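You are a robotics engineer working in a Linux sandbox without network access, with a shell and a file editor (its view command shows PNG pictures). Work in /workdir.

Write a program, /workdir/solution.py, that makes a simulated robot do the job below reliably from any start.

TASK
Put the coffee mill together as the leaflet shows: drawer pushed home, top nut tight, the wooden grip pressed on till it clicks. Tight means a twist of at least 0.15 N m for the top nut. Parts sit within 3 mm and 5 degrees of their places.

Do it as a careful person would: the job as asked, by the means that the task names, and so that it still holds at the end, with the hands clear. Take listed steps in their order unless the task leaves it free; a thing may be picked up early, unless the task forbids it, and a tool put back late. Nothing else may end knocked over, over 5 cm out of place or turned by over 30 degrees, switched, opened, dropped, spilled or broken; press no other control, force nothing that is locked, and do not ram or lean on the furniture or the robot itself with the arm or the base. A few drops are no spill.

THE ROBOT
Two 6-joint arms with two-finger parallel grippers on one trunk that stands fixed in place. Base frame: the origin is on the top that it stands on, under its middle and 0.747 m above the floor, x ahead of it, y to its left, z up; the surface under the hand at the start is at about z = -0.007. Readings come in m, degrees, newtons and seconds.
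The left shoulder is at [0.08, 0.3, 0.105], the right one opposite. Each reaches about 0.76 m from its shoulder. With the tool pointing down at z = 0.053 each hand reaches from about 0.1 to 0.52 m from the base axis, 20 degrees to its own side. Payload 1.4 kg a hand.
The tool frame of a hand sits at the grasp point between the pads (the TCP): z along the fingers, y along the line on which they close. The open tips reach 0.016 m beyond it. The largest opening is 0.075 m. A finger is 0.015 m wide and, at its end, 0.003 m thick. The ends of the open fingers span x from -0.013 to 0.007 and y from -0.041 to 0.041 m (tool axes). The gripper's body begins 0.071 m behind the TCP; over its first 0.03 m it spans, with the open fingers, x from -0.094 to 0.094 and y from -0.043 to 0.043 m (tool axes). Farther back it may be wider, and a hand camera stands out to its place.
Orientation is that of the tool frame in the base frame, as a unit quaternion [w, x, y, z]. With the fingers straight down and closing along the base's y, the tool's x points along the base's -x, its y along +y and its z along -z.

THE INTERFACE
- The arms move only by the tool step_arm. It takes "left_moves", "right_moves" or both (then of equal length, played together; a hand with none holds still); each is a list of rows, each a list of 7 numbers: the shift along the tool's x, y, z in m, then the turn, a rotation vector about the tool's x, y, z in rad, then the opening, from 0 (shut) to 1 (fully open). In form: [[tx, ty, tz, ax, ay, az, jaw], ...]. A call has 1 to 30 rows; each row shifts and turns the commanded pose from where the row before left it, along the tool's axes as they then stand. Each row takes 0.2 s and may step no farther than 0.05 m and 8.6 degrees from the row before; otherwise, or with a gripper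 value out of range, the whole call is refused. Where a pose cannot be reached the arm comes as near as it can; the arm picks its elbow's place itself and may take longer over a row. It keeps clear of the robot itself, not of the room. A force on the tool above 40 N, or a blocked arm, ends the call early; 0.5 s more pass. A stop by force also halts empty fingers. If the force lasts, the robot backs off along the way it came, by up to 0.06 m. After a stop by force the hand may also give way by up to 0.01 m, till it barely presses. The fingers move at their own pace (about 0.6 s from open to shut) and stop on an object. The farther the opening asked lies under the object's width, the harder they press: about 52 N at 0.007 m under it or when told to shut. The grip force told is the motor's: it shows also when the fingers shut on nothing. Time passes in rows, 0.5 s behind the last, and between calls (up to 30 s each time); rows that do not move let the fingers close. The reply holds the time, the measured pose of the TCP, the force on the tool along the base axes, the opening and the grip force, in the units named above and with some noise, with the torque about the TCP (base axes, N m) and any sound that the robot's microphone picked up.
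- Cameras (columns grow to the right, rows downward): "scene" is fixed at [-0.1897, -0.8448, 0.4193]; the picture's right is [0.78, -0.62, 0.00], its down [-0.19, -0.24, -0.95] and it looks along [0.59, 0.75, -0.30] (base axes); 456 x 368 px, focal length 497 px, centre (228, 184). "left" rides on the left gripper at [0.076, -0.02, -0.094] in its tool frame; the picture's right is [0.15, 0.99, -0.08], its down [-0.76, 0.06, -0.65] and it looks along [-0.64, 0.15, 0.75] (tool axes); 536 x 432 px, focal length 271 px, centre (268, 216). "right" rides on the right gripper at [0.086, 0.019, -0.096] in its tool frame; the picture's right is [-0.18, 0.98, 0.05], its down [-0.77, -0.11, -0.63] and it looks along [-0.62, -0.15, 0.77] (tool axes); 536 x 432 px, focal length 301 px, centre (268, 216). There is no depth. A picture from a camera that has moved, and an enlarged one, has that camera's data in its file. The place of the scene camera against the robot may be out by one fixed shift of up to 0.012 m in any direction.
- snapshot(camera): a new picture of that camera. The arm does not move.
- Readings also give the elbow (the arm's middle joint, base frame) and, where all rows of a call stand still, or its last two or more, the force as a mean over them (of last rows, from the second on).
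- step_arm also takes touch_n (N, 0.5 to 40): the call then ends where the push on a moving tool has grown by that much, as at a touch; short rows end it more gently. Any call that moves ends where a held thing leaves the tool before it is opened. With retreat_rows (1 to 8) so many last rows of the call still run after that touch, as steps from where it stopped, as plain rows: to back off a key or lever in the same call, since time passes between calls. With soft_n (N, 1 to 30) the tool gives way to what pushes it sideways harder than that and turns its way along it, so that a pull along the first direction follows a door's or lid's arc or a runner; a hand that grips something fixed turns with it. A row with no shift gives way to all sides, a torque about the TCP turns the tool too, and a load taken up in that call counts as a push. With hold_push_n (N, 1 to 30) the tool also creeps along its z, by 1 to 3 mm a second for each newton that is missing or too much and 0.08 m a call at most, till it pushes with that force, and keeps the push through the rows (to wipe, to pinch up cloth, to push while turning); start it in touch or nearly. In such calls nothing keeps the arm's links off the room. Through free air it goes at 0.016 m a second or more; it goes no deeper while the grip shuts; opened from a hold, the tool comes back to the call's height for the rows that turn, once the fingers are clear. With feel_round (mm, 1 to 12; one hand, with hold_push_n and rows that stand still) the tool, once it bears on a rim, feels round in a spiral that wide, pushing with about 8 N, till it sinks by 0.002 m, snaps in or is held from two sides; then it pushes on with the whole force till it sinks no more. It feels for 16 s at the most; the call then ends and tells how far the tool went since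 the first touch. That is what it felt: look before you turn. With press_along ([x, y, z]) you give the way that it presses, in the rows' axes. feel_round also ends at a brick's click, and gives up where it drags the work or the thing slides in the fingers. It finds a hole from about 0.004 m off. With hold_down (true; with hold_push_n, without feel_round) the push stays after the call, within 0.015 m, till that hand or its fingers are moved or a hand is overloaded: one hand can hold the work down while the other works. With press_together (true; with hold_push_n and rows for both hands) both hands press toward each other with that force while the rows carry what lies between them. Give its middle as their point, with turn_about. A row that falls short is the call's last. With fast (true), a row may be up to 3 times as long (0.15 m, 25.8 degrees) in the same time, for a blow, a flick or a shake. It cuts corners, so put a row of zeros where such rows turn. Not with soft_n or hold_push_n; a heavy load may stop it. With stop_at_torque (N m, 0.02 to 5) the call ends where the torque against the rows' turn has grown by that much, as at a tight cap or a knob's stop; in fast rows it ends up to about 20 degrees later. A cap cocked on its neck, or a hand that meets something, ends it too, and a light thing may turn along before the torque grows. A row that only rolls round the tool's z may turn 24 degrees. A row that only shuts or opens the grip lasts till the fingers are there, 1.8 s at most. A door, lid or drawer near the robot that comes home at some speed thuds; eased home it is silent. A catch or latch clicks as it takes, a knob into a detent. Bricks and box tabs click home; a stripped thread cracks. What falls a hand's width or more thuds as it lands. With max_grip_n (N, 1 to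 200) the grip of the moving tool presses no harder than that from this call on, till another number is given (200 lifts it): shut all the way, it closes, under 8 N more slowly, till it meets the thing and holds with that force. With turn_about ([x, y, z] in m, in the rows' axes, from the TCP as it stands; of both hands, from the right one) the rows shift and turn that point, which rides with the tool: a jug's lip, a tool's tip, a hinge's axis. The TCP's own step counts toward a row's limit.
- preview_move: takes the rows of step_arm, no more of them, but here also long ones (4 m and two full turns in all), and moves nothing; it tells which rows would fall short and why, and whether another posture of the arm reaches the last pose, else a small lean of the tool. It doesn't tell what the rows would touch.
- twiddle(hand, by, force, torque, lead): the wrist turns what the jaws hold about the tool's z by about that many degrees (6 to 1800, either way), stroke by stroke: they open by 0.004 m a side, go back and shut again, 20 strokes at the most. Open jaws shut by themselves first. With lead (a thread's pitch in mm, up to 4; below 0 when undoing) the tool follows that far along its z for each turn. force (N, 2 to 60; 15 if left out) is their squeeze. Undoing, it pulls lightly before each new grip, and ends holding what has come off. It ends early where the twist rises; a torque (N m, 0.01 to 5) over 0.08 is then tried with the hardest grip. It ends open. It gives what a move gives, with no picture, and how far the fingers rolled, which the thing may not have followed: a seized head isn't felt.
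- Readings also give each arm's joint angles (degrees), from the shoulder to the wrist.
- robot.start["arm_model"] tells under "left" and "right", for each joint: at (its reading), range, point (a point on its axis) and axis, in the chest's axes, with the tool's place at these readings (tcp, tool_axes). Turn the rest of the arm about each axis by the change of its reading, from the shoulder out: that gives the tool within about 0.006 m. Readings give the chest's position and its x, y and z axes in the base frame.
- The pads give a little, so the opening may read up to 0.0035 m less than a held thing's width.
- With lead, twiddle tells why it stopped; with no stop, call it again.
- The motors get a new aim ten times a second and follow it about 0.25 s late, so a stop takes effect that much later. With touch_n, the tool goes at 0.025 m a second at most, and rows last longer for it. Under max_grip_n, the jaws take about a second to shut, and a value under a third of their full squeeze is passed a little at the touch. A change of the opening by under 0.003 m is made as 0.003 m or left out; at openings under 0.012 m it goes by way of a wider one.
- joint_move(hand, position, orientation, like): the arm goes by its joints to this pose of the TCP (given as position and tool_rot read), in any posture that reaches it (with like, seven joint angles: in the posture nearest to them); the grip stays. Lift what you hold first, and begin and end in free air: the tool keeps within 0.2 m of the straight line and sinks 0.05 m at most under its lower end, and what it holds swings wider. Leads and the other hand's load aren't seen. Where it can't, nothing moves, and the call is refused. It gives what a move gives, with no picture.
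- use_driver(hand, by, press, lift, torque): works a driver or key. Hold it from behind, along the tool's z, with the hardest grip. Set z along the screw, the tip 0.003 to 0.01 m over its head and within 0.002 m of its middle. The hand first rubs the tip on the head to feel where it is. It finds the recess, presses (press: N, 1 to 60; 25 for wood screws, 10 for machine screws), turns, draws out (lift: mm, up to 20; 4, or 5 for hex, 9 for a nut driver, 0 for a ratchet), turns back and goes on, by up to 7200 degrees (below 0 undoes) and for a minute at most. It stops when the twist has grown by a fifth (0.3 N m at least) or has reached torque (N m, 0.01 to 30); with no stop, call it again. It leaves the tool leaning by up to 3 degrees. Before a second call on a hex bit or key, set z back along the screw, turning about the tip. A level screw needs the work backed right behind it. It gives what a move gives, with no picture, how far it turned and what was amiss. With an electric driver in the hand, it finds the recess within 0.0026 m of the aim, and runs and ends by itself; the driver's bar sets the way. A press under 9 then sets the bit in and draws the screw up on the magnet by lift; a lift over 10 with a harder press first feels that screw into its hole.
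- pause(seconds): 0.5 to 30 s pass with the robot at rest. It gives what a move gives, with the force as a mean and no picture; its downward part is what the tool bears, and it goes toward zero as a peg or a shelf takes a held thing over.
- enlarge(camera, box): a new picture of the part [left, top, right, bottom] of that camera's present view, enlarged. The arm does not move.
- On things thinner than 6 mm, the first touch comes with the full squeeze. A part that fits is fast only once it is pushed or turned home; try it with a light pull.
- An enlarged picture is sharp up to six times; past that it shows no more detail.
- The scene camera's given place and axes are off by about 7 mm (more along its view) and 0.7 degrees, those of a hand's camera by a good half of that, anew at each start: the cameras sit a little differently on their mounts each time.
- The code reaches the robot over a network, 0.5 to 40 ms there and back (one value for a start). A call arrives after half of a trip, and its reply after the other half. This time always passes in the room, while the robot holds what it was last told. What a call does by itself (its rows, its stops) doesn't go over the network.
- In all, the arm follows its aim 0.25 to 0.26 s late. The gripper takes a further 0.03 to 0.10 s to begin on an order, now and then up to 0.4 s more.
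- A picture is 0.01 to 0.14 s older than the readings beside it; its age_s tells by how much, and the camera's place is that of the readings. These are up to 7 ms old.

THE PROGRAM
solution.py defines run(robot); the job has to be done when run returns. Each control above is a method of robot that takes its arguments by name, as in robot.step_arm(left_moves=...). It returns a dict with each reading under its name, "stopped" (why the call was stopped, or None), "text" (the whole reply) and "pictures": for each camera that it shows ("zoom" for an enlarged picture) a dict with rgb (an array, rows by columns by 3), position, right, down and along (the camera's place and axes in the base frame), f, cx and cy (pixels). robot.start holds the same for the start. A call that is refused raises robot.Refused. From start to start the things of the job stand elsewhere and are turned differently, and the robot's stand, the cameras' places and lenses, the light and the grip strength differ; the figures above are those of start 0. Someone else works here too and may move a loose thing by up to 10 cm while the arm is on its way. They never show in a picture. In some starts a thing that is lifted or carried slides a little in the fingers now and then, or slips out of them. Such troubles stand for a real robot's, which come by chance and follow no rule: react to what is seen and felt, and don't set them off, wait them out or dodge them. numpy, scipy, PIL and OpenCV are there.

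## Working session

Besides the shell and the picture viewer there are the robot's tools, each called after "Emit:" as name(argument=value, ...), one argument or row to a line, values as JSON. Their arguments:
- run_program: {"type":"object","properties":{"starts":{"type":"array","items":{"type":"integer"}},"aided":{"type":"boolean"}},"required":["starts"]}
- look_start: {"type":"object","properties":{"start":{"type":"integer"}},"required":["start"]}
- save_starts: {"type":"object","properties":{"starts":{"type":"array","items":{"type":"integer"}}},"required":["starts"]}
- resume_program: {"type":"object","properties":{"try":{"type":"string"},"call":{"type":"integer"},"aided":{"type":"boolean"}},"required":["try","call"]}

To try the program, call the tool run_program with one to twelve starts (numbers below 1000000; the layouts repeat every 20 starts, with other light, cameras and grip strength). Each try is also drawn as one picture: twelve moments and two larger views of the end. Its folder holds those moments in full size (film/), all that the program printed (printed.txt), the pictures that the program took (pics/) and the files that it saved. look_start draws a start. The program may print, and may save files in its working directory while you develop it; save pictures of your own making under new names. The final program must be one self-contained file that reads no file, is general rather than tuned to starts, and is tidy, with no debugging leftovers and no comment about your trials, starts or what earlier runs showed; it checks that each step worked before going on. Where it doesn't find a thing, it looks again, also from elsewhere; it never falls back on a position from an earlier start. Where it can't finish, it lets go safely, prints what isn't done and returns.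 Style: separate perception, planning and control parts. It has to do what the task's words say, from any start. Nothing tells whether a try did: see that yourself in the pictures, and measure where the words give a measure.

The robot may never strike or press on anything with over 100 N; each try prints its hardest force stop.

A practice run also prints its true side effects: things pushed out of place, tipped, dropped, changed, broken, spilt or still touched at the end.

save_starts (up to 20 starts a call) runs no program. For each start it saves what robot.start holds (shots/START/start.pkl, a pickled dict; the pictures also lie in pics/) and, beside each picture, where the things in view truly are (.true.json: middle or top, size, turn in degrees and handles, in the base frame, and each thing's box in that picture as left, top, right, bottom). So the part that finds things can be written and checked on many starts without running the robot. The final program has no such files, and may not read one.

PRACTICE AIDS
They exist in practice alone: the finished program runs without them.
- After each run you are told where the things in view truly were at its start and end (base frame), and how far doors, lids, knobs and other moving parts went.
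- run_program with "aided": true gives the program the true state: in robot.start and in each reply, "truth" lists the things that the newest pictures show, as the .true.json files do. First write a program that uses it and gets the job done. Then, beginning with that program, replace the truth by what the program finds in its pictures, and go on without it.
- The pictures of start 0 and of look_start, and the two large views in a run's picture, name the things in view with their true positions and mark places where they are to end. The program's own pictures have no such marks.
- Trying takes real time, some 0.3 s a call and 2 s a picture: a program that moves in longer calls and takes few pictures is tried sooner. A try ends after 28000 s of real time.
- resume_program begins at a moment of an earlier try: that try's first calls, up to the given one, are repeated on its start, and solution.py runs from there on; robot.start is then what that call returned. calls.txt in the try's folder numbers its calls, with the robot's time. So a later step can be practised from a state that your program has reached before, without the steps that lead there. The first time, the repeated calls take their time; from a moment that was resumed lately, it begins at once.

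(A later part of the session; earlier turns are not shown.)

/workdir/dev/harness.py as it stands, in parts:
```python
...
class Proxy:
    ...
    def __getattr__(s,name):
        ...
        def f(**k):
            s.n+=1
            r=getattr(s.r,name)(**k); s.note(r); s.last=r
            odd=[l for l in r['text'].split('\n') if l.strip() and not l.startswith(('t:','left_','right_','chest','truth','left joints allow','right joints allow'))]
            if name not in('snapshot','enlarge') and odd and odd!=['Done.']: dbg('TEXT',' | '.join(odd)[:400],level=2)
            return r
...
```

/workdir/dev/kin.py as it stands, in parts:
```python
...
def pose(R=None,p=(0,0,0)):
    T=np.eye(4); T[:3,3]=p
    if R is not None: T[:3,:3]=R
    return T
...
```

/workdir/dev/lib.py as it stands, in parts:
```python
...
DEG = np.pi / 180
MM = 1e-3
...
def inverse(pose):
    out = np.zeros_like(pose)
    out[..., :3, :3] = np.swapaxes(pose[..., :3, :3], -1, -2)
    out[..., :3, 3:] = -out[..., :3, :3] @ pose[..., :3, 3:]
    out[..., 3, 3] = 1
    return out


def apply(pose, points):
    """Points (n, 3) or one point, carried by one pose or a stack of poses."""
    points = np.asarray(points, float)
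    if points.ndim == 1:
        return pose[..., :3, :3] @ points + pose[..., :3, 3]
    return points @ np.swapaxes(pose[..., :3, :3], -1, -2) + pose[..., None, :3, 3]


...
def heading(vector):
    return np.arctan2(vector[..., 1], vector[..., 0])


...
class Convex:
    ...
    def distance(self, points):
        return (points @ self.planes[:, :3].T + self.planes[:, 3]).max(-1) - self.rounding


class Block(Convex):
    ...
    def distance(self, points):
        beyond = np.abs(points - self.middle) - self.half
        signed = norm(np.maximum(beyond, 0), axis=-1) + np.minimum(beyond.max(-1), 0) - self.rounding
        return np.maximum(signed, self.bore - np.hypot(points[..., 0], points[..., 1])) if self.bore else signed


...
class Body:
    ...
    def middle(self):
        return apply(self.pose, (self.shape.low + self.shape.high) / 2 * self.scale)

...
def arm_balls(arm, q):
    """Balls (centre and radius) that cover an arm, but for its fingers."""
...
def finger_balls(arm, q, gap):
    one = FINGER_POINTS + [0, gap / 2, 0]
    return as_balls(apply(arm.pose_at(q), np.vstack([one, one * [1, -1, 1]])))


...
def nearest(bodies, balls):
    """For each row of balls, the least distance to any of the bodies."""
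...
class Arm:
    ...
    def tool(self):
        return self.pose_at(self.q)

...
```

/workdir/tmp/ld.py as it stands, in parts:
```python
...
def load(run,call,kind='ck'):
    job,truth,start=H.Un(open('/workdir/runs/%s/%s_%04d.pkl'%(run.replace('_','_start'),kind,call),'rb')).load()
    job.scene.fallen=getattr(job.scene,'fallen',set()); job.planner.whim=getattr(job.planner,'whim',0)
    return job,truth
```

```bash
cd /workdir && ./sm 043
```

```text
043_start113 
 74 drawerL 2.7 
 99 millR 0.9 
 128 drawerR 0.4 o112 o105 o90 o70 o35 o34 o-1 
 188 shaftR 0.0 <199 grip 7mm -62deg> s0.4 P(0.3 0.8 0.5) 
 224 ringR 2.5 s0.1 P(0.6 0.1 0.3) 
 275 hopperL 0.0 s0.1 P(0.4 0.2 0.2) 
 317 lidL 0.3 s6.2 s0.6 P(1.1 -0.2 0.1) 
 371 collarR 0.3 s-0.4 P(0.7 -0.2 0.2) flats 0 
 419 crankR 0.4 s-0.3 P(1.1 1. 6.2) 
 462 nutR 0.3 !!476 the nut doesn't show in the hand as it should s-1.5 P(2. -1.2 1.) 
 strokes 7 10 6 10 13 9 9 !!569 the crank isn't where it was 
 strokes 6 9 13 !!611 the nut isn't where it was 
 strokes 6 11 9 7 9 8 12 9 7 12 9 10 9 11 7 12 16 |h9 h14 h20 h22 h23 h25 h24 h26 h25 h23 h26 h24 h22 |h25 h28 h37 h56 
 777 gripR 3.4 !!779 the grip has shifted 
 782 gripR 3.3 s-0.6 {heard: thud} !!813 the grip isn't where it was 
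 937 gripL 3.7 
 958 gripL 0.1 s-4.5 !!991 the grip isn't where it was 
 1021 gripL 2.1 s-5.0 !!1059 the grip isn't where it was !!1087 neither arm can get at it !!1089 neither arm can get at it !!1181 neither arm can get at it
 low 476:nut 0.38, 541:crank 0.44, 569:crank 0.23, 577:crank 0.49, 611:nut 0.36, 650:crank 0.43, 776:crank 0.38, 813:grip 0.21, 820:grip 0.18, 840:grip 0.08, 991:grip 0.26, 998:grip 0.17, 1059:grip 0.28, 1066:grip 0.25
043_start114 
 73 nutL 0.9 
 106 millL 0.6 
 138 drawerL 0.2 <139 MOVED mill drawer 0.484 0.148 0.014 0.477 0.097 0.014 -36.00 -35.00> !!140 the drawer isn't where it was 
 165 drawerL 1.7 o109 o105 o89 o72 o36 o36 o-1 
 225 shaftR 0.0 s0.2 P(0.1 0.6 0.4) 
 265 ringR 2.8 
 294 ringR 2.2 s-0.2 P(0.7 -0.1 0.2) 
 339 hopperL 1.5 s0.3 P(0.4 -0. 0.3) 
 385 lidL 0.3 s4.5 s-0.1 P(1.1 -0.1 0.2) 
 434 collarR 0.3 s-0.2 P(1.3 -0.1 0.2) flats -2 
 482 crankR 0.3 s-0.3 P(0.4 1.1 5.9) 
 526 nutL 0.4 s-2.0 P(1.3 -2. 1.1) 
 strokes 10 10 11 8 9 9 12 9 12 9 10 8 11 10 7 11 11 10 10 10 !!710 an arm was stopped in row 15 (right hand): the held thing left the too 
 strokes 8 16 18 15 !!756 an arm was stopped in row 13 (left hand): the held thing left the tool 
 strokes 6 24 14 13 !!801 an arm was stopped in row 14 (right hand): the held thing left the too 
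 strokes 6 9 17 23 |h18 h16 h17 h19 h21 h44 
 945 gripR 0.2 s0.5 P(0.4 0.5 0.4) q10:54.2 {heard: snap} q25:43.3 o-1
 low 140:drawer 0.20, 597:crank 0.39
043_start115 
 74 lidL 2.0 
 100 millR 0.5 
 127 drawerR 2.6 
 151 drawerL 0.2 <152 MOVED mill body 0.329 0.003 0.046 0.326 -0.01 0.046 -165.00 -151.00> !!152 an arm was stopped in row 26 (left hand): the force on the tool passed {stops so far: 1, the hardest at 41 N} {stops so far: 1, the hardest at 41 N} {stops so far: 1, the hardest at 41 N} {stops so far: 1, the hardest at 41 N} !!158 the mill has shifted {stops so far: 1, the hardest at 41 N} {stops so far: 1, the hardest at 41 N} {stops so far: 1, the hardest at 41 N} 
 163 millL 0.6 {stops so far: 1, the hardest at 41 N} {stops so far: 1, the hardest at 41 N} {stops so far: 1, the hardest at 41 N} {stops so far: 1, the hardest at 41 N} {stops so far: 1, the hardest at 41 N} {stops so far: 1, the hardest at 41 N} {stops so far: 1, the hardest at 41 N} {stops so far: 1, the hardest at 41 N} {stops so far: 1, the hardest at 41 N} {stops so far: 1, the hardest at 41 N} {stops so far: 1, the hardest at 41 N} {stops so far: 1, the hardest at 41 N} {stops so far: 1, the hardest at 41 N} {stops so far: 1, the hardest at 41 N} {stops so far: 1, the hardest at 41 N} {stops so far: 1, the hardest at 41 N} {stops so far: 1, the hardest at 41 N} 
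 192 drawerL 0.3 {stops so far: 1, the hardest at 41 N} {stops so far: 1, the hardest at 41 N} {stops so far: 1, the hardest at 41 N} {stops so far: 1, the hardest at 41 N} {stops so far: 1, the hardest at 41 N} {stops so far: 1, the hardest at 41 N} {stops so far: 1, the hardest at 41 N} {stops so far: 1, the hardest at 41 N} {stops so far: 1, the hardest at 41 N} {stops so far: 1, the hardest at 41 N} {stops so far: 1, the hardest at 41 N} {stops so far: 1, the hardest at 41 N} {stops so far: 1, the hardest at 41 N} {stops so far: 1, the hardest at 41 N} {stops so far: 1, the hardest at 41 N} {stops so far: 1, the hardest at 41 N} o109 {stops so far: 1, the hardest at 41 N} {stops so far: 1, the hardest at 41 N} {stops so far: 1, the hardest at 41 N} {stops so far: 1, the hardest at 41 N} o102 {stops so far: 1, the hardest at 41 N} {stops so far: 1, the hardest at 41 N} {stops so far: 1, the hardest at 41 N} {stops so far: 1, the hardest at 41 N} {stops so far: 1, the hardest at 41 N} {stops so far: 1, the hardest at 41 N} {stops so far: 1, the hardest at 41 N} o99 {stops so far: 1, the hardest at 41 N} {stops so far: 1, the hardest at 41 N} {stops so far: 1, the hardest at 41 N} {stops so far: 1, the hardest at 41 N} {stops so far: 1, the hardest at 41 N} {stops so far: 1, the hardest at 41 N} {stops so far: 1, the hardest at 41 N} {stops so far: 1, the hardest at 41 N} {stops so far: 1, the hardest at 41 N} o89 {stops so far: 1, the hardest at 41 N} o70 {stops so far: 1, the hardest at 41 N} o35 {stops so far: 1, the hardest at 41 N} {stops so far: 1, the hardest at 41 N} {stops so far: 1, the hardest at 41 N} {stops so far: 1, the hardest at 41 N} {stops so far: 1, the hardest at 41 N} o35 {stops so far: 1, the hardest at 41 N} {stops so far: 1, the hardest at 41 N}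 {stops so far: 1, the hardest at 41 N} {stops so far: 1, the hardest at 41 N} {stops so far: 1, the hardest at 41 N} {stops so far: 1, the hardest at 41 N} {stops so far: 1, the hardest at 41 N} {stops so far: 1, the hardest at 41 N} {stops so far: 1, the hardest at 41 N} {stops so far: 1, the hardest at 41 N} o-1 {stops so far: 1, the hardest at 41 N} 
 272 shaftR 0.0 {stops so far: 1, the hardest at 41 N} {stops so far: 1, the hardest at 41 N} {stops so far: 1, the hardest at 41 N} {stops so far: 1, the hardest at 41 N} <279 grip 6mm 62deg> {stops so far: 1, the hardest at 41 N} {stops so far: 1, the hardest at 41 N} {stops so far: 1, the hardest at 41 N} {stops so far: 1, the hardest at 41 N} {stops so far: 1, the hardest at 41 N} {stops so far: 1, the hardest at 41 N} {stops so far: 1, the hardest at 41 N} {stops so far: 1, the hardest at 41 N} {stops so far: 1, the hardest at 41 N} {stops so far: 1, the hardest at 41 N} {stops so far: 1, the hardest at 41 N} {stops so far: 1, the hardest at 41 N} {stops so far: 1, the hardest at 41 N} {stops so far: 1, the hardest at 41 N} {stops so far: 1, the hardest at 41 N} {stops so far: 1, the hardest at 41 N} {stops so far: 1, the hardest at 41 N} s0.6 {stops so far: 1, the hardest at 41 N} {stops so far: 1, the hardest at 41 N} P(0.4 0.7 0.6) {stops so far: 1, the hardest at 41 N} 
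 311 ringR 3.4 {stops so far: 1, the hardest at 41 N} {stops so far: 1, the hardest at 41 N} {stops so far: 1, the hardest at 41 N} {stops so far: 1, the hardest at 41 N} {stops so far: 1, the hardest at 41 N} {stops so far: 1, the hardest at 41 N} {stops so far: 1, the hardest at 41 N} {stops so far: 1, the hardest at 41 N} {stops so far: 1, the hardest at 41 N} {stops so far: 1, the hardest at 41 N} {stops so far: 1, the hardest at 41 N} {stops so far: 1, the hardest at 41 N} {stops so far: 1, the hardest at 41 N} {stops so far: 1, the hardest at 41 N} {stops so far: 1, the hardest at 41 N} {stops so far: 1, the hardest at 41 N} {stops so far: 1, the hardest at 41 N} {stops so far: 1, the hardest at 41 N} {stops so far: 1, the hardest at 41 N} {stops so far: 1, the hardest at 41 N} {stops so far: 1, the hardest at 41 N} s0.7 {stops so far: 1, the hardest at 41 N} {stops so far: 1, the hardest at 41 N} P(0.3 0.1 0.9) {stops so far: 1, the hardest at 41 N} {stops so far: 1, the hardest at 41 N} {stops so far: 1, the hardest at 41 N} {stops so far: 1, the hardest at 41 N} {stops so far: 1, the hardest at 41 N} 
 352 hopperL 0.0 {stops so far: 1, the hardest at 41 N} {stops so far: 1, the hardest at 41 N} {stops so far: 1, the hardest at 41 N} {stops so far: 1, the hardest at 41 N} {stops so far: 1, the hardest at 41 N} {stops so far: 1, the hardest at 41 N} {stops so far: 1, the hardest at 41 N} {stops so far: 1, the hardest at 41 N} {stops so far: 1, the hardest at 41 N} {stops so far: 1, the hardest at 41 N} {stops so far: 1, the hardest at 41 N} {stops so far: 1, the hardest at 41 N} {stops so far: 1, the hardest at 41 N} {stops so far: 1, the hardest at 41 N} {stops so far: 1, the hardest at 41 N} {stops so far: 1, the hardest at 41 N} {stops so far: 1, the hardest at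 41 N} {stops so far: 1, the hardest at 41 N} {stops so far: 1, the hardest at 41 N} {stops so far: 1, the hardest at 41 N} {stops so far: 1, the hardest at 41 N} {stops so far: 1, the hardest at 41 N} {stops so far: 1, the hardest at 41 N} {stops so far: 1, the hardest at 41 N} {stops so far: 1, the hardest at 41 N} {stops so far: 1, the hardest at 41 N} {stops so far: 1, the hardest at 41 N} s0.3 {stops so far: 1, the hardest at 41 N} {stops so far: 1, the hardest at 41 N} P(0.8 0. 0.2) {stops so far: 1, the hardest at 41 N} {stops so far: 1, the hardest at 41 N} 
 399 lidL 0.3 {stops so far: 1, the hardest at 41 N} {stops so far: 1, the hardest at 41 N} {stops so far: 1, the hardest at 41 N} {stops so far: 1, the hardest at 41 N} {stops so far: 1, the hardest at 41 N} {stops so far: 1, the hardest at 41 N} {stops so far: 1, the hardest at 41 N} {stops so far: 1, the hardest at 41 N} {stops so far: 1, the hardest at 41 N} {stops so far: 1, the hardest at 41 N} {stops so far: 1, the hardest at 41 N} {stops so far: 1, the hardest at 41 N} {stops so far: 1, the hardest at 41 N} {stops so far: 1, the hardest at 41 N} {stops so far: 1, the hardest at 41 N} {stops so far: 1, the hardest at 41 N} {stops so far: 1, the hardest at 41 N} {stops so far: 1, the hardest at 41 N} {stops so far: 1, the hardest at 41 N} {stops so far: 1, the hardest at 41 N} {stops so far: 1, the hardest at 41 N} {stops so far: 1, the hardest at 41 N} {stops so far: 1, the hardest at 41 N} {stops so far: 1, the hardest at 41 N} {stops so far: 1, the hardest at 41 N} {stops so far: 1, the hardest at 41 N} {stops so far: 1, the hardest at 41 N} {stops so far: 1, the hardest at 41 N} s0.5 {stops so far: 1, the hardest at 41 N} {stops so far: 1, the hardest at 41 N} P(1.3 -0. 0.2) {stops so far: 1, the hardest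 at 41 N} 
 446 collarL 0.3 {stops so far: 1, the hardest at 41 N} {stops so far: 1, the hardest at 41 N} {stops so far: 1, the hardest at 41 N} {stops so far: 1, the hardest at 41 N} {stops so far: 1, the hardest at 41 N} {stops so far: 1, the hardest at 41 N} {stops so far: 1, the hardest at 41 N} {stops so far: 1, the hardest at 41 N} {stops so far: 1, the hardest at 41 N} {stops so far: 1, the hardest at 41 N} {stops so far: 1, the hardest at 41 N} {stops so far: 1, the hardest at 41 N} {stops so far: 1, the hardest at 41 N} {stops so far: 1, the hardest at 41 N} {stops so far: 1, the hardest at 41 N} {stops so far: 1, the hardest at 41 N} {stops so far: 1, the hardest at 41 N} {stops so far: 1, the hardest at 41 N} {stops so far: 1, the hardest at 41 N} {stops so far: 1, the hardest at 41 N} s0.1 {stops so far: 1, the hardest at 41 N} {stops so far: 1, the hardest at 41 N} P(0.2 0. 0.4) {stops so far: 1, the hardest at 41 N} {stops so far: 1, the hardest at 41 N} {stops so far: 1, the hardest at 41 N} flats 2 {stops so far: 1, the hardest at 41 N} 
 488 crankR 2.3 {stops so far: 1, the hardest at 41 N} {stops so far: 1, the hardest at 41 N} {stops so far: 1, the hardest at 41 N} {stops so far: 1, the hardest at 41 N} {stops so far: 1, the hardest at 41 N} {stops so far: 1, the hardest at 41 N} {stops so far: 1, the hardest at 41 N} {stops so far: 1, the hardest at 41 N} {stops so far: 1, the hardest at 41 N} {stops so far: 1, the hardest at 41 N} {stops so far: 1, the hardest at 41 N} {stops so far: 1, the hardest at 41 N} {stops so far: 1, the hardest at 41 N} {stops so far: 1, the hardest at 41 N} {stops so far: 1, the hardest at 41 N} {stops so far: 1, the hardest at 41 N} {stops so far: 1, the hardest at 41 N} 
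 516 crankR 0.3 {stops so far: 1, the hardest at 41 N} {stops so far: 1, the hardest at 41 N} {stops so far: 1, the hardest at 41 N} {stops so far: 1, the hardest at 41 N} {stops so far: 1, the hardest at 41 N} {stops so far: 1, the hardest at 41 N} {stops so far: 1, the hardest at 41 N} {stops so far: 1, the hardest at 41 N} {stops so far: 1, the hardest at 41 N} {stops so far: 1, the hardest at 41 N} {stops so far: 1, the hardest at 41 N} {stops so far: 1, the hardest at 41 N} {stops so far: 1, the hardest at 41 N} {stops so far: 1, the hardest at 41 N} {stops so far: 1, the hardest at 41 N} {stops so far: 1, the hardest at 41 N} {stops so far: 1, the hardest at 41 N} {stops so far: 1, the hardest at 41 N} {stops so far: 1, the hardest at 41 N} {stops so far: 1, the hardest at 41 N} {stops so far: 1, the hardest at 41 N} {stops so far: 1, the hardest at 41 N} {stops so far: 1, the hardest at 41 N} s0.0 {stops so far: 1, the hardest at 41 N} {stops so far: 1, the hardest at 41 N} P(1. 1.4 0.2) {stops so far: 1, the hardest at 41 N} 
 558 nutR 0.3 {stops so far: 1, the hardest at 41 N} {stops so far: 1, the hardest at 41 N} {stops so far: 1, the hardest at 41 N} {stops so far: 1, the hardest at 41 N} {stops so far: 1, the hardest at 41 N} {stops so far: 1, the hardest at 41 N} {stops so far: 1, the hardest at 41 N} {stops so far: 1, the hardest at 41 N} {stops so far: 1, the hardest at 41 N} {stops so far: 1, the hardest at 41 N} {stops so far: 1, the hardest at 41 N} {stops so far: 1, the hardest at 41 N} {stops so far: 1, the hardest at 41 N} {stops so far: 1, the hardest at 41 N} {stops so far: 1, the hardest at 41 N} {stops so far: 1, the hardest at 41 N} {stops so far: 1, the hardest at 41 N} {stops so far: 1, the hardest at 41 N} {stops so far: 1, the hardest at 41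 N} {stops so far: 1, the hardest at 41 N} {stops so far: 1, the hardest at 41 N} {stops so far: 1, the hardest at 41 N} {stops so far: 1, the hardest at 41 N} {stops so far: 1, the hardest at 41 N} {stops so far: 1, the hardest at 41 N} {stops so far: 1, the hardest at 41 N} s-0.4 {stops so far: 1, the hardest at 41 N} {stops so far: 1, the hardest at 41 N} P(1.1 -0.4 0.4) {stops so far: 1, the hardest at 41 N} {stops so far: 1, the hardest at 41 N} {stops so far: 1, the hardest at 41 N} {stops so far: 1, the hardest at 41 N} {stops so far: 1, the hardest at 41 N} {stops so far: 1, the hardest at 41 N} {stops so far: 1, the hardest at 41 N} {stops so far: 1, the hardest at 41 N} {stops so far: 1, the hardest at 41 N} {stops so far: 1, the hardest at 41 N} {stops so far: 1, the hardest at 41 N} {stops so far: 1, the hardest at 41 N} 
 strokes 6 {stops so far: 1, the hardest at 41 N} {stops so far: 1, the hardest at 41 N} {stops so far: 1, the hardest at 41 N} {stops so far: 1, the hardest at 41 N} {stops so far: 1, the hardest at 41 N} {stops so far: 1, the hardest at 41 N} 9 {stops so far: 1, the hardest at 41 N} {stops so far: 1, the hardest at 41 N} {stops so far: 1, the hardest at 41 N} {stops so far: 1, the hardest at 41 N} {stops so far: 1, the hardest at 41 N} {stops so far: 1, the hardest at 41 N} 8 {stops so far: 1, the hardest at 41 N} {stops so far: 1, the hardest at 41 N} {stops so far: 1, the hardest at 41 N} {stops so far: 1, the hardest at 41 N} {stops so far: 1, the hardest at 41 N} {stops so far: 1, the hardest at 41 N} 6 {stops so far: 1, the hardest at 41 N} {stops so far: 1, the hardest at 41 N} {stops so far: 1, the hardest at 41 N} {stops so far: 1, the hardest at 41 N} {stops so far: 1, the hardest at 41 N} {stops so far: 1, the hardest at 41 N} {stops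 so far: 1, the hardest at 41 N} 9 {stops so far: 1, the hardest at 41 N} {stops so far: 1, the hardest at 41 N} {stops so far: 1, the hardest at 41 N} {stops so far: 1, the hardest at 41 N} {stops so far: 1, the hardest at 41 N} {stops so far: 1, the hardest at 41 N} 7 {stops so far: 1, the hardest at 41 N} {stops so far: 1, the hardest at 41 N} {stops so far: 1, the hardest at 41 N} {stops so far: 1, the hardest at 41 N} {stops so far: 1, the hardest at 41 N} {stops so far: 1, the hardest at 41 N} 6 {stops so far: 1, the hardest at 41 N} {stops so far: 1, the hardest at 41 N} {stops so far: 1, the hardest at 41 N} {stops so far: 1, the hardest at 41 N} {stops so far: 1, the hardest at 41 N} {stops so far: 1, the hardest at 41 N} 8 {stops so far: 1, the hardest at 41 N} {stops so far: 1, the hardest at 41 N} {stops so far: 1, the hardest at 41 N} {stops so far: 1, the hardest at 41 N} {stops so far: 1, the hardest at 41 N} {stops so far: 1, the hardest at 41 N} {stops so far: 1, the hardest at 41 N} 10 {stops so far: 1, the hardest at 41 N} {stops so far: 1, the hardest at 41 N} {stops so far: 1, the hardest at 41 N} {stops so far: 1, the hardest at 41 N} {stops so far: 1, the hardest at 41 N} {stops so far: 1, the hardest at 41 N} 6 {stops so far: 1, the hardest at 41 N} {stops so far: 1, the hardest at 41 N} {stops so far: 1, the hardest at 41 N} {stops so far: 1, the hardest at 41 N} {stops so far: 1, the hardest at 41 N} {stops so far: 1, the hardest at 41 N} {stops so far: 1, the hardest at 41 N} 12 {stops so far: 1, the hardest at 41 N} {stops so far: 1, the hardest at 41 N} {stops so far: 1, the hardest at 41 N} {stops so far: 1, the hardest at 41 N} {stops so far: 1, the hardest at 41 N} {stops so far: 1, the hardest at 41 N} 5 {stops so far: 1, the hardest at 41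 N} {stops so far: 1, the hardest at 41 N} {stops so far: 1, the hardest at 41 N} {stops so far: 1, the hardest at 41 N} {stops so far: 1, the hardest at 41 N} {stops so far: 1, the hardest at 41 N} {stops so far: 1, the hardest at 41 N} {stops so far: 1, the hardest at 41 N} {stops so far: 1, the hardest at 41 N} 7 {stops so far: 1, the hardest at 41 N} {stops so far: 1, the hardest at 41 N} {stops so far: 1, the hardest at 41 N} {stops so far: 1, the hardest at 41 N} {stops so far: 1, the hardest at 41 N} {stops so far: 1, the hardest at 41 N} 3 {stops so far: 1, the hardest at 41 N} {stops so far: 1, the hardest at 41 N} {stops so far: 1, the hardest at 41 N} {stops so far: 1, the hardest at 41 N} {stops so far: 1, the hardest at 41 N} {stops so far: 1, the hardest at 41 N} 10 {stops so far: 1, the hardest at 41 N} {stops so far: 1, the hardest at 41 N} {stops so far: 1, the hardest at 41 N} {stops so far: 1, the hardest at 41 N} {stops so far: 1, the hardest at 41 N} {stops so far: 1, the hardest at 41 N} 8 {stops so far: 1, the hardest at 41 N} {stops so far: 1, the hardest at 41 N} {stops so far: 1, the hardest at 41 N} {stops so far: 1, the hardest at 41 N} {stops so far: 1, the hardest at 41 N} {stops so far: 1, the hardest at 41 N} 6 {stops so far: 1, the hardest at 41 N} {stops so far: 1, the hardest at 41 N} {stops so far: 1, the hardest at 41 N} {stops so far: 1, the hardest at 41 N} {stops so far: 1, the hardest at 41 N} {stops so far: 1, the hardest at 41 N} 8 {stops so far: 1, the hardest at 41 N} {stops so far: 1, the hardest at 41 N} {stops so far: 1, the hardest at 41 N} {stops so far: 1, the hardest at 41 N} {stops so far: 1, the hardest at 41 N} {stops so far: 1, the hardest at 41 N} {stops so far: 1, the hardest at 41 N} 11 {stops so far: 1, the hardest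 at 41 N} {stops so far: 1, the hardest at 41 N} {stops so far: 1, the hardest at 41 N} {stops so far: 1, the hardest at 41 N} {stops so far: 1, the hardest at 41 N} {stops so far: 1, the hardest at 41 N} 4 {stops so far: 1, the hardest at 41 N} {stops so far: 1, the hardest at 41 N} {stops so far: 1, the hardest at 41 N} {stops so far: 1, the hardest at 41 N} {stops so far: 1, the hardest at 41 N} {stops so far: 1, the hardest at 41 N} 9 {stops so far: 1, the hardest at 41 N} {stops so far: 1, the hardest at 41 N} {stops so far: 1, the hardest at 41 N} {stops so far: 1, the hardest at 41 N} {stops so far: 1, the hardest at 41 N} {stops so far: 1, the hardest at 41 N} 9 {stops so far: 1, the hardest at 41 N} {stops so far: 1, the hardest at 41 N} {stops so far: 1, the hardest at 41 N} {stops so far: 1, the hardest at 41 N} {stops so far: 1, the hardest at 41 N} {stops so far: 1, the hardest at 41 N} 23 {stops so far: 1, the hardest at 41 N} {stops so far: 1, the hardest at 41 N} {stops so far: 1, the hardest at 41 N} |h9 {stops so far: 1, the hardest at 41 N} h13 {stops so far: 1, the hardest at 41 N} h14 {stops so far: 1, the hardest at 41 N} h16 {stops so far: 1, the hardest at 41 N} h16 {stops so far: 1, the hardest at 41 N} h20 {stops so far: 1, the hardest at 41 N} h22 {stops so far: 1, the hardest at 41 N} h22 {stops so far: 1, the hardest at 41 N} h25 {stops so far: 1, the hardest at 41 N} h26 {stops so far: 1, the hardest at 41 N} h27 {stops so far: 1, the hardest at 41 N} h30 {stops so far: 1, the hardest at 41 N} h27 {stops so far: 1, the hardest at 41 N} {stops so far: 1, the hardest at 41 N} {stops so far: 1, the hardest at 41 N} {stops so far: 1, the hardest at 41 N} {stops so far: 1, the hardest at 41 N} {stops so far: 1, the hardest at 41 N} |h20 {stops so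 far: 1, the hardest at 41 N} h22 {stops so far: 1, the hardest at 41 N} h18 {stops so far: 1, the hardest at 41 N} h41 {stops so far: 1, the hardest at 41 N} h26 {stops so far: 1, the hardest at 41 N} h38 {stops so far: 1, the hardest at 41 N} h33 {stops so far: 1, the hardest at 41 N} h44 {stops so far: 1, the hardest at 41 N} {stops so far: 1, the hardest at 41 N} {stops so far: 1, the hardest at 41 N} {stops so far: 1, the hardest at 41 N} {stops so far: 1, the hardest at 41 N} {stops so far: 1, the hardest at 41 N} 
 806 gripR 0.6 {stops so far: 1, the hardest at 41 N} !!809 the grip has shifted {stops so far: 1, the hardest at 41 N} {stops so far: 1, the hardest at 41 N} {stops so far: 1, the hardest at 41 N} 
 813 gripR 0.7 {stops so far: 1, the hardest at 41 N} {stops so far: 1, the hardest at 41 N} {stops so far: 1, the hardest at 41 N} {stops so far: 1, the hardest at 41 N} {stops so far: 1, the hardest at 41 N} {stops so far: 1, the hardest at 41 N} {stops so far: 1, the hardest at 41 N} {stops so far: 1, the hardest at 41 N} {stops so far: 1, the hardest at 41 N} {stops so far: 1, the hardest at 41 N} {stops so far: 1, the hardest at 41 N} {stops so far: 1, the hardest at 41 N} {stops so far: 1, the hardest at 41 N} 
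 836 gripR 0.0 {stops so far: 1, the hardest at 41 N} {stops so far: 1, the hardest at 41 N} {stops so far: 1, the hardest at 41 N} {stops so far: 1, the hardest at 41 N} {stops so far: 1, the hardest at 41 N} {stops so far: 1, the hardest at 41 N} {stops so far: 1, the hardest at 41 N} {stops so far: 1, the hardest at 41 N} {stops so far: 1, the hardest at 41 N} {stops so far: 1, the hardest at 41 N} {stops so far: 1, the hardest at 41 N} {stops so far: 1, the hardest at 41 N} {stops so far: 1, the hardest at 41 N} {stops so far: 1, the hardest at 41 N} {stops so far: 1, the hardest at 41 N} {stops so far: 1, the hardest at 41 N} {stops so far: 1, the hardest at 41 N} {stops so far: 1, the hardest at 41 N} {stops so far: 1, the hardest at 41 N} {stops so far: 1, the hardest at 41 N} {stops so far: 1, the hardest at 41 N} s0.1 {stops so far: 1, the hardest at 41 N} {stops so far: 1, the hardest at 41 N} P(0.4 -0.3 1.2) {stops so far: 1, the hardest at 41 N} {stops so far: 1, the hardest at 41 N} {stops so far: 1, the hardest at 41 N} {stops so far: 1, the hardest at 41 N} {stops so far: 1, the hardest at 41 N} {stops so far: 1, the hardest at 41 N} {stops so far: 1, the hardest at 41 N} q10:47.4 {heard: snap | stops so far: 1, the hardest at 41 N} q25:43.1 {stops so far: 1, the hardest at 41 N} {stops so far: 1, the hardest at 41 N} {stops so far: 1, the hardest at 41 N} o-1 {stops so far: 1, the hardest at 41 N} {stops so far: 1, the hardest at 41 N} {stops so far: 1, the hardest at 41 N} {stops so far: 1, the hardest at 41 N} {stops so far: 1, the hardest at 41 N} {stops so far: 1, the hardest at 41 N}
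 low 555:crank 0.40
043_start116 
 73 gripR 2.1 
 105 ringR 1.6 
 132 millL 0.8 
 156 drawerL 3.5 
 179 drawerL 0.0 o108 o102 o90 o72 o36 o36 o-1 
 240 shaftL 0.2 s0.9 P(0.3 0.6 0.4) 
 286 ringL 2.7 
 313 ringL 1.8 s0.1 P(0.7 -0. 0.2) 
 345 hopperL 0.1 s0.4 P(0.7 0.2 0.3) 
 390 lidL 0.3 s0.6 P(1.9 0.1 0.1) 
 434 collarR 0.3 s0.5 P(0.7 0.1 0.2) flats -1 
 475 crankR 0.3 s0.1 P(1.2 1.1 5.5) 
 520 nutL 0.3 s-1.2 P(2. -1.1 1.) 
 strokes 8 5 10 9 8 9 6 11 9 9 7 10 10 10 12 6 13 8 8 9 21 |h15 h15 h19 h19 h18 h21 h20 h23 h26 h27 h26 h30 h28 |h11 h23 h37 h37 h39 h39 h41 h50 !!750 the crank isn't where it was 
 strokes 6 12 17 21 !!795 an arm was stopped in row 12 (left hand): the held thing left the tool 
 strokes 8 19 22 18 !!839 an arm was stopped in row 13 (right hand): the held thing left the too 
 strokes 12 17 18 17 12 10 13 20 13 !!999 an arm was stopped in row 12 (left hand): the held thing left the tool 
 strokes 8 27 13 14 !!1045 an arm was stopped in row 12 (right hand): the held thing left the too 
 strokes 7 18 21 18 !!1091 an arm was stopped in row 11 (left hand): the held thing left the tool 
 strokes 8 15 14 15 !!1221 an arm was stopped in row 14 (right hand): the held thing left the too
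 low 534:nut 0.47, 594:crank 0.42, 750:crank 0.28, 932:nut 0.45
043_start117 
 73 ringL 1.3 
 98 drawerR 3.4 
 119 millL 0.6 
 148 drawerR 0.2 o110 o105 o97 o87 o70 o35 o35 o-1 
 223 shaftR 0.0 s0.3 P(0.4 0.2 0.1) 
 258 ringL 3.8 s-0.2 P(0.6 -0.6 0.1) 
 299 hopperL 0.2 s0.0 P(1. -0.1 0.2) 
 349 lidL 0.4 s1.5 P(0.7 -0.2 0.2) 
 398 collarR 0.3 s-0.2 P(0.9 -0.3 0.2) flats -1 
 446 crankR 0.9 s-0.3 P(1.3 1.2 6.8) 
 487 nutR 0.3 s-0.9 P(0.9 -0.8 1.7) !!532 a pose is out of the right arm's reach !!538 a pose is out of the right arm's reach !!544 a pose is out of the right arm's reach !!640 a pose is out of the right arm's reach !!646 a pose is out of the right arm's reach !!652 a pose is out of the right arm's reach !!750 a pose is out of the right arm's reach
 low 85:ring 0.45
043_start118 
 75 gripR 1.3 
 100 millL 0.7 
 126 drawerR 0.4 o111 o103 o92 o71 o36 o35 o-1 
 184 shaftR 0.0 <195 holder 3mm 0deg> s1.2 P(0.1 0.5 0.1) 
 222 ringR 3.7 
 250 ringR 2.0 s0.4 P(0.8 0. 0.8) 
 300 hopperL 0.4 s0.6 P(0.3 0.1 0.3) 
 343 lidL 0.3 s5.4 s0.1 P(1. -0.1 0.1) 
 384 collarR 0.8 s-0.1 P(0.7 -0.2 0.1) flats 3 
 428 crankR 0.3 s-0.4 P(0.4 0.8 6.) 
 468 nutR 0.3 s-1.4 P(0.4 -1.3 1.8) 
 strokes 11 8 6 8 9 12 10 9 8 8 12 10 4 9 13 6 7 9 12 8 12 14 19 |h13 h13 h18 h19 h23 h21 h23 h26 h28 h27 h30 h35 h30 |h23 h30 h35 h44 
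 722 gripR 0.2 s-5.2 !!763 the grip isn't where it was 
 792 gripR 0.2 s-3.7 {heard: thud} !!820 the grip isn't where it was 
 849 gripR 5.6 
 872 gripR 0.2 s-5.3 {heard: thud} !!911 the grip isn't where it was 
 939 gripR 1.4 s-4.9 !!967 the grip isn't where it was 
 998 gripR 3.0 s-5.8 {heard: thud} !!1039 the grip isn't where it was 
 1162 gripR 1.6 s-3.3 !!1190 the grip isn't where it was 
 1219 gripR 1.8 s-2.7 {heard: thud} !!1257 the grip isn't where it was
 low 238:ring 0.45, 573:crank 0.44, 602:crank 0.41, 635:crank 0.42, 665:crank 0.45, 763:grip 0.25, 770:grip 0.18, 820:grip 0.16, 827:grip 0.15, 911:grip 0.23, 918:grip 0.24, 967:grip 0.20, 974:grip 0.24, 1039:grip 0.19
```

```bash
cd /workdir && sed -i "s/'left joints allow','right joints allow'/'left joints allow','right joints allow','stops so far','force stops'/" dev/harness.py && grep -h "stops so far" runs/043_start115/log.txt | head -2 | cut -c1-300; sed -i "s/elif k=='TEXT' and 'stopped' not in l:/elif k=='TEXT' and 'stopped' not in l and ('so far' not in l or 'heard' in l):/" sm; sed -i 's/| grep -E "^/| grep -v "stops so far" | grep -E "^/' ev; grep -v "so far" runs/043_start114/log.txt | awk '$1>=700 && $1<=712' | cut -c1-220; ./ev 043_118 715 765 'fit'
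```

```text
152 220s TEXT stops so far: 1, the hardest at 41 N | stopped in row 26 (left hand): the force on the tool passed its limit at 41 N (the readings are from after the stop); the commanded pose is now the measured one
153 221s TEXT stops so far: 1, the hardest at 41 N
700 1047s    r at [287.3  19.6 210.5] miss [-0.9  0.8  0.3] dq [ 0.1  0.3 -0.5  0.4 -0.3  0.1] 0-0+-- F [ 0.9  1.8 -1.7] gap 40.5
700 1047s trim 1 [ 1.  -0.9 -0.4  0.1 -0.3  0.1]
701 1048s    r at [285.3  18.3 209.7] miss [-2.  -1.3 -0.9] dq [-0.1  0.1  0.   0.6 -0.3  0.1] 000000 F [-4.5 -2.3  0. ] gap 22.8
702 1052s    r at [283.8  19.  209. ] miss [ 2.4 -4.5 -1.2] dq [-0.4  0.2 -0.   0.2  0.2 -3.1] ++-+++ F [-1.7 -7.2 -0.2] gap 22.5
703 1053s    r at [284.6  17.8 209.2] miss [ 0.9 -1.2  0.2] dq [-0.   0.1 -0.2  0.5  0.6  1.5] 000000 F [-1.2 -2.5 -0.1] gap 22.5
703 1053s    l at [264.8  87.  183.3] miss [0. 0. 0.] dq [0. 0. 0. 0. 0. 0.] 000000 F [ 0.9  0.6 -1.2] gap 0.0
704 1054s    r at [284.6  17.5 209.2] miss [-0.1 -0.3  0. ] dq [ 0.  -0.   0.   0.   0.  -0.1] 000000 F [ 0.4 -0.5 -0.1] gap 40.5
705 1057s    r at [291.8  22.  210. ] miss [ 3.6  3.3 -0.2] dq [-0.1  0.4 -0.3 -1.3  0.3  2.8] -+-+-- F [-6.6 -3.8 -5.4] gap 40.5
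706 1057s fit f0706_102_crank_mill crank 0.56 mill 0.00 drawer 0.00 shaft 0.08 ring 0.00 hopper 0.00 lid 0.90 collar 0.89 nut 0.66 | [-0.  -0.2 -0.9 -0.   0.3  2.4] [-2.7 -3.3 -1.6  0.   0.  -0. ] [-0.1 -0.1  0.1 -0.  -0
707 1057s fit f0707_103_nut_mill nut 0.71 mill 0.00 drawer 0.00 shaft 0.00 ring 0.00 hopper 0.00 lid 0.75 collar 0.86 crank 0.59 | [-0.2 -0.1  0.1  0.2  0.2  0. ] [ 1.4  4.5  1.6  0.   0.  -0.2] [ 0.  -0.  -0.1  0.   0.1
707 1057s stroke 20 0.10 [ 4.2 -7.6  0.8] TRUE nut c=[ -2.6  -0.6 197. ] yaw 113 tilt 1 z [188. 206.]
707 1057s trim 0 [-4.6 -2.4 -0.  -0.2 -0.6  2.4]
708 1063s    r at [287.8  20.3 210. ] miss [0.3 0.4 0.7] dq [-0.   0.  -0.2  0.  -0.1  0. ] 000+-- F [-0.1  0.7 -0.8] gap 40.5
708 1063s trim 1 [-0.3 -0.7 -0.2 -0.5 -0.6 -0.6]
709 1064s    r at [285.3  18.3 209.6] miss [-2.5 -2.  -0.5] dq [-0.  -0.  -0.   0.8 -0.2 -0.1] 000000 F [-3.6 -3.4  0.6] gap 23.1
710 1069s TEXT stopped in row 15 (right hand): the held thing left the tool; the commanded pose is now the measured one
710 1069s TROUBLE an arm was stopped in row 15 (right hand): the held thing left the tool; the commanded pose is now the measured one
710 1069s MARK tighten the nut
711 1070s    l at [266.7  87.3 183.1] miss [-0.  -0.1 -0. ] dq [-0.  0. -0. -0. -0. -0.] 000000 F [-1.2  2.1 -1.7] gap 0.0
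712 1072s    l at [259.6 129.9 183.9] miss [ 3.2 -1.4  0.8] dq [-0.3  0.5 -0.1 -1.5 -0.2 -0.8] +0-+++ F [ 0.5 -2.6 -3.4] gap 0.0
718 fit f0718_101_crank_mill crank .64 mill .00 drawer .00 shaft .00 ring .00 hopper .87 lid .94 collar .73 nut .30 | [-.5 1. -.5 .3 1.1 -2.9] [.7 1.1 -.1 0 0 .2] [.2 .1 .2 .2 .1 1.3] [-.1 .1 0 -.2 0 
718 MARK put the grip on
722 fit f0722_102_mill mill .67 | [-.7 -2.7 .3 0 0 .1] [0 0 0 0 0 0]
722 take grip right .17
725 fit f0725_103_grip grip .90 | [-1. .7 .1 0 0 -.3]
728 fit f0728_104_grip grip .91 | [.3 .6 -.5 0 0 .1]
734 fit f0734_105_grip grip .88 | [-.1 0 .5 .4 .5 .6] [-.5 -.6 -.1 -.1 .1 -.1]
738 fit f0738_106_grip_mill grip .86 mill .00 drawer .00 shaft .00 ring .00 hopper .47 lid .84 collar .83 crank .18 nut .64 | [0 .3 0 -.2 0 0] [-.1 2.2 1.2 0 0 0] [0 -.1 -.1 -.2 0 1.4] [-.5 .4 .2 0 0 
741 fit f0741_107_grip_mill grip .84 mill .00 drawer .00 shaft .00 ring .00 hopper .00 lid .87 collar .80 crank .19 nut .58 | [.1 .1 0 .2 0 .1] [.2 -1.1 -1.6 0 0 -.1] [0 -.2 0 -.2 .1 -.1] [-.3 -.1 -.3
754 gate [1.7 .4 -5.5] TRUE grip c=[71.2 -29.8 217.] yaw -74 tilt 2 z [199. 234.]
758 fit f0758_108_grip_mill grip .86 mill .00 drawer .00 shaft .00 ring .00 hopper .00 lid .71 collar .84 crank .52 nut .36 | [-.1 -.2 0 0 .1 -.1] [-.4 .5 .3 0 0 .1] [-.1 -.1 -.1 .2 -.1 0] [.5 -.1 -.7
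759 seat grip [1. -5.2 .1] TRUE grip c=[72.4 -31.6 196.] yaw -75 tilt 0 z [179. 213.]
763 fit f0763_109_grip_mill grip .25 mill .00 drawer .00 shaft .00 ring .00 hopper .14 lid .86 collar .90 crank .28 nut .48 | [-.4 -.6 .5 .2 -.8 .9] [-.3 1.4 -.1 0 0 -2.8] [0 .1 .1 -.1 -.1 -1.5] [0 .4
763 TROUBLE the grip isn't where it was
763 MARK put the grip on
```

```bash
cd /workdir && cat tmp/ov.py; ./py tmp/ov.py 043_118 573 721 753 763
```

```text
import sys,glob,cv2,numpy as np
sys.path.insert(0,'/workdir/dev'); import draw
ims=[]
for a in sys.argv[1:]:
    if '_' in a: run=sorted(glob.glob('/workdir/runs/%s*'%a.replace('_','_start')))[0]
    else: ims+=[cv2.imread(f) for f in sorted(glob.glob('%s/f%04d_*.jpg'%(run,int(a))))]
im=draw.pack(ims,2160); s=min(1,1500/im.shape[1])
cv2.imwrite('/workdir/tmp/m.png',cv2.resize(im,None,fx=s,fy=s,interpolation=cv2.INTER_AREA))
```

View /workdir/tmp/m.png

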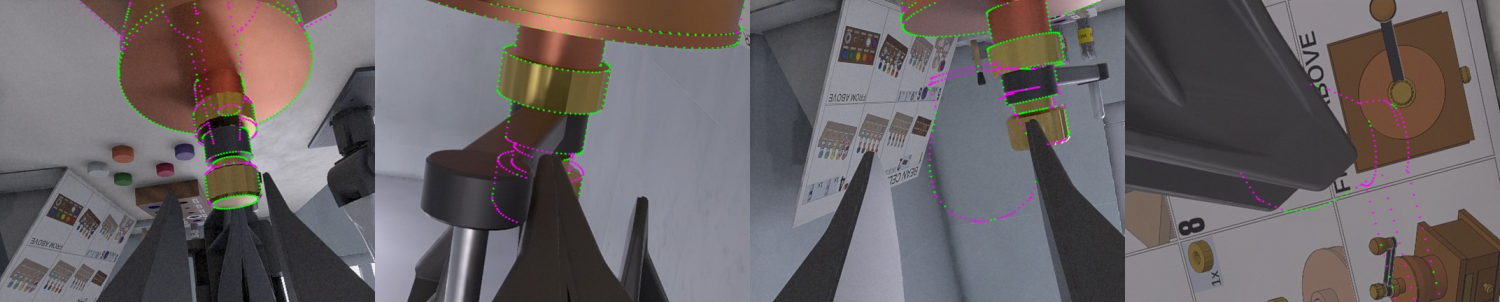

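```bash
cd /workdir && ./py tmp/ov.py 043_118 718 738 741 758 && cp tmp/m.png tmp/m2.png
```

```text
(no output)
```

View /workdir/tmp/m2.png

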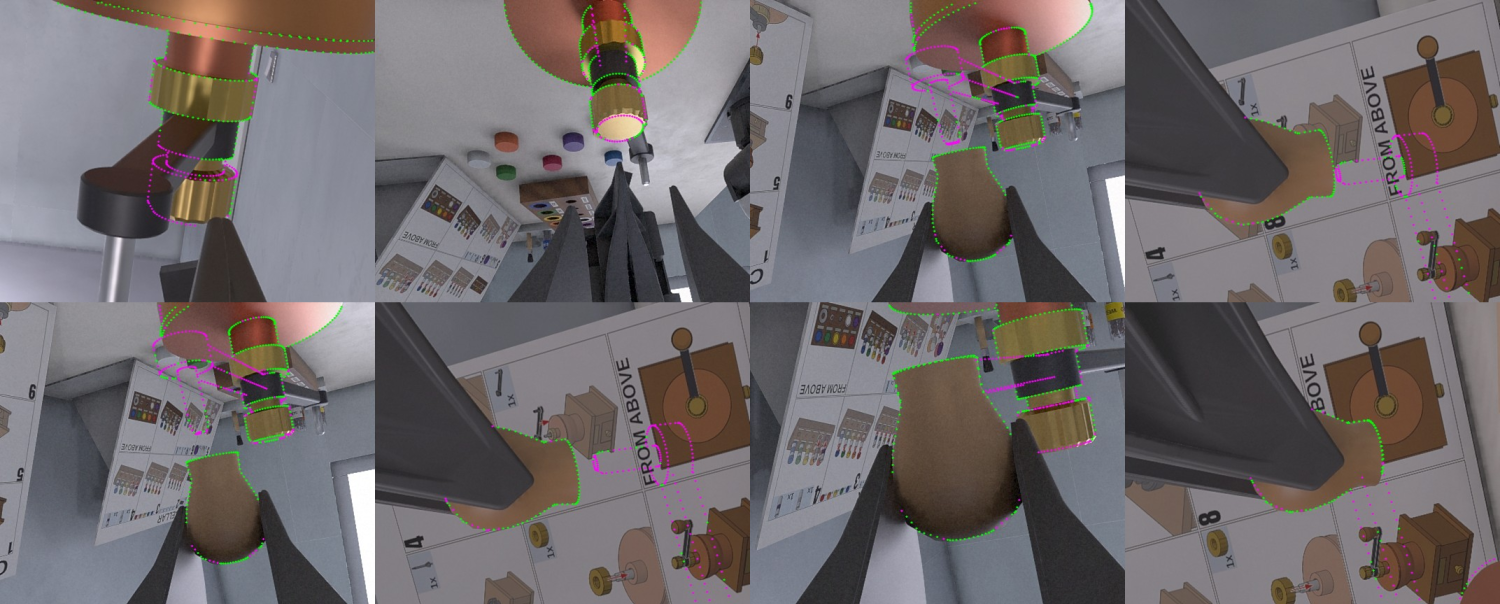

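```bash
cd /workdir && grep -v "so far" runs/043_start115/log.txt | awk '$1>=146 && $1<=156' | cut -c1-260; grep -h NUDGED runs/043_start11[35]/log.txt;  ./ev 043_113 777 790 'fit'; ./ev 043_115 806 820 fit; sed -n 150,153p runs/043_start115/calls.txt | cut -c1-200; ls runs/043_start115/ck*
```

```text
146 203s    r at [ 182.5 -174.3   35. ] miss [0.3 0.1 0.2] dq [ 0. -0. -0. -0.  0. -0.] 000000 F [-0.6 -0.8 -0.7] gap 17.9
147 204s    r at [ 185.2 -171.8   59.4] miss [ 2.7  2.5 -0.7] dq [ 0.   0.2 -0.  -0.9 -0.   0. ] 0--+00 F [-0.1 -0.1 -3. ] gap 17.9
149 204s fit f0149_16_drawer drawer 0.88 | [0.2 0.4 0.8 0.  0.  0. ] [ 0.2 -0.1 -2.1 -0.2 -0.   0.2]
149 204s viewpoint -14.52
150 213s    r at [  83.  -114.9  220. ] miss [-0.8  1.8  0.5] dq [ 0.6 -0.2  0.2 -0.6  0.2  0.4] +--+-+ F [ 2.1 -0.9 -3.9] gap 0.0
150 213s learn r [-0.6  0.2 -0.2  0.6 -0.2 -0.4] [ 1. -1. -1.  1. -1.  1.] [11.4  8.  10.3 10.2  9.4 14.3] w -0.8
151 213s fit f0151_17_mill mill 0.74 | [-2.4 -2.4 -0.6  0.   0.   0.5]
151 213s take drawer left 0.17 [-69.5  10.  123.3   8.2  12.   12.7 -19.  -16.4 132.2  40.   32.6  48.1 -33.7  -1.3 131.4  18.3  25.7  33.2]
152 220s MOVED mill body [0.329, 0.003, 0.046] [0.326, -0.01, 0.046] -165.00 -151.00
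152 220s TROUBLE an arm was stopped in row 26 (left hand): the force on the tool passed its limit at 41 N (the readings are from after the stop); the commanded pose is now the measured one
152 220s MARK put the drawer in
153 221s    l at [207.   20.1  94.5] miss [4.1 4.  0.3] dq [ 1.3 -0.  -0.   0.4  0.4  0. ] 000000 F [-1.5 -0.6  0.1] gap 74.5
154 222s    r at [  82.2 -114.9  219. ] miss [-0.2  0.4 -0.2] dq [ 0.2  0.1  0.  -0.1  0.1  0.1] 000000 F [ 0.8 -1.  -1.6] gap 0.0
154 222s site [326.8  -2.3   0.7] -164.31 cost 0.57 0.57 []
154 222s viewpoint -14.11
155 231s    r at [  83.5 -116.   221.2] miss [-0.3  0.7  1.8] dq [-0.   0.1 -0.3 -0.  -0.2 -0.1] -0-+-- F [-2.4  0.5 -4.4] gap 0.0
156 232s anchor right True
199 269s NUDGED crank grip 7mm -62deg
279 390s NUDGED crank grip 6mm 62deg
777 take grip right 3.35
779 fit f0779_107_grip grip .75 | [-3.3 -5.9 1.6 0 0 8.]
779 TROUBLE the grip has shifted
779 MARK put the grip on
782 take grip right 3.32
784 fit f0784_108_grip grip .79 | [.9 0 0 0 0 -.1]
787 fit f0787_109_grip grip .82 | [-1.3 .6 -.6 0 0 .9]
806 take grip right .55
809 fit f0809_115_grip grip .87 | [-3.4 6.5 .5 0 0 -7.9] [-.3 -.7 -.2 -.1 .1 -.1]
809 TROUBLE the grip has shifted
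809 MARK put the grip on
813 fit f0813_116_mill mill .70 | [-2. -.5 .2 0 0 1.2]
813 take grip right .65
816 fit f0816_117_grip grip .87 | [-.6 .2 .1 0 0 -.1] [-.8 -.7 -.1 -.1 .2 -.1]
820 fit f0820_118_grip grip .84 | [.4 .3 .3 0 0 .3] [-.7 -.5 0 0 .1 -.1]
150 213.4 s step_arm
151 213.4 s enlarge
152 219.8 s step_arm
153 220.7 s step_arm
runs/043_start115/ck_0072.pkl
runs/043_start115/ck_0152.pkl
runs/043_start115/ck_0158.pkl
runs/043_start115/ck_0252.pkl
runs/043_start115/ck_0271.pkl
runs/043_start115/ck_0308.pkl
runs/043_start115/ck_0345.pkl
runs/043_start115/ck_0395.pkl
runs/043_start115/ck_0443.pkl
runs/043_start115/ck_0482.pkl
runs/043_start115/ck_0555.pkl
runs/043_start115/ck_0597.pkl
runs/043_start115/ck_0805.pkl
runs/043_start115/ck_0809.pkl
runs/043_start115/ck_0873.pkl
runs/043_start115/ck_0887.pkl
```

```bash
cd /workdir && cat tmp/ld.py; cat > tmp/a.py <<'EOF'
from ld import *
job,tr=load('043_115',152)
arm=job.arms[0]; pl=job.planner
print((arm.q/DEG).round(), arm.tool[:3,3]/MM, arm.gap/MM, arm.tool[:3,:3].round(2))
mill=job.parts['mill']; print(mill.pose[:3,3]/MM, heading(mill.pose[:3,0])/DEG)
q=arm.q[None]
B=arm_balls(arm,q); F=finger_balls(arm,q,arm.gap)
for n,b in job.parts.items(): print(n, nearest([b],B)/MM, nearest([b],F)/MM, b.middle()/MM)
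d=mill.distance(B[0,:,:3])-B[0,:,3]; k=d.argmin(); print(k,B[0,k]/MM, apply(inverse(arm.tool),B[0,k,:3])/MM)
print(job.rig.reply['text'][:900])
EOF
./py tmp/a.py; grep -v "so far" runs/043_start115/log.txt | awk '$1>=120 && $1<=152' | grep " l at" | cut -c1-100
```

```text
import harness as H,glob,lib
from lib import *
def load(run,call,kind='ck'):
    job,truth,start=H.Un(open('/workdir/runs/%s/%s_%04d.pkl'%(run.replace('_','_start'),kind,call),'rb')).load()
    job.scene.fallen=getattr(job.scene,'fallen',set()); job.planner.whim=getattr(job.planner,'whim',0)
    return job,truth
[-56.  -1. 116.  42.  17.   9.] [202.9  16.1  94.2] 74.5 [[-0.4  0.9 -0. ]
 [ 0.8  0.3 -0.5]
 [-0.4 -0.2 -0.9]]
[326.8  -2.3   0.7] -164.31493751194122
mill [39.7] [10.] [327.1  -3.3  52.9]
hopper [60.] [60.] [408.  188.4  30.9]
lid [60.] [60.] [159.  100.2  11.8]
drawer [60.] [60.] [ 180.1 -118.9   18.4]
crank [60.] [60.] [ 172.6 -277.1   13.9]
collar [60.] [60.] [198.5  -1.9   5.4]
holder [60.] [60.] [ 285.  -219.3   12.5]
shaft [60.] [60.] [ 285.  -219.3   77.3]
grip [60.] [60.] [ 256.3 -318.8   12.3]
nut [60.] [60.] [ 376.3 -180.6    9.2]
ring [60.] [60.] [ 417.8 -319.    10.6]
26 [248.   58.6 150.1  22. ] [ -6.  45. -70.]
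t: 219.8
left_position: [0.2053, 0.0176, 0.0874]
left_tool_rot: [0.135, 0.557, 0.796, -0.197]
left_ft_force: [-1.7, 0.3, 5.9]
left_wrist_torque: [0.02, -0.38, 0.09]
left_grip_width: 0.0745
left_gripper_force: 0.0
left_joint angles: [56.3, -1.4, 0.0, 116.0, 42.1, 74.9, -10.5]
left_elbow: [0.0681, 0.289, 0.3689]
right_position: [0.0826, -0.1178, 0.2129]
right_tool_rot: [0.084, -0.069, 0.952, 0.285]
right_ft_force: [-0.7, 0.0, -0.1]
right_wrist_torque: [0.02, -0.01, -0.02]
right_grip_width: 0.0
right_gripper_force: 41.0
right_joint angles: [64.1, -42.6, 0.0, 117.8, 71.0, 82.3, 58.1]
right_elbow: [-0.0089, -0.4431, 0.2989]
left joints allow a turn about the tool's z of: [110.0, -130.0]
chest position: [0.0001, -0.0001, 0.1049]
chest axes: [[1.0, -0.0001, 0.0001], [0.0001, 1.0, 0.0], [-0.0001, 0.0, 1.0]]
stops so far: 1, the hardest at 41 N
stopped in row 26 (left hand): the force on the tool
127 177s    l at [236.1  87.2 155. ] miss [ 0.9  0.4 -0.9] dq [ 0.2  0.5  0.1  0.2  0.3 -0.2] --+-++
```

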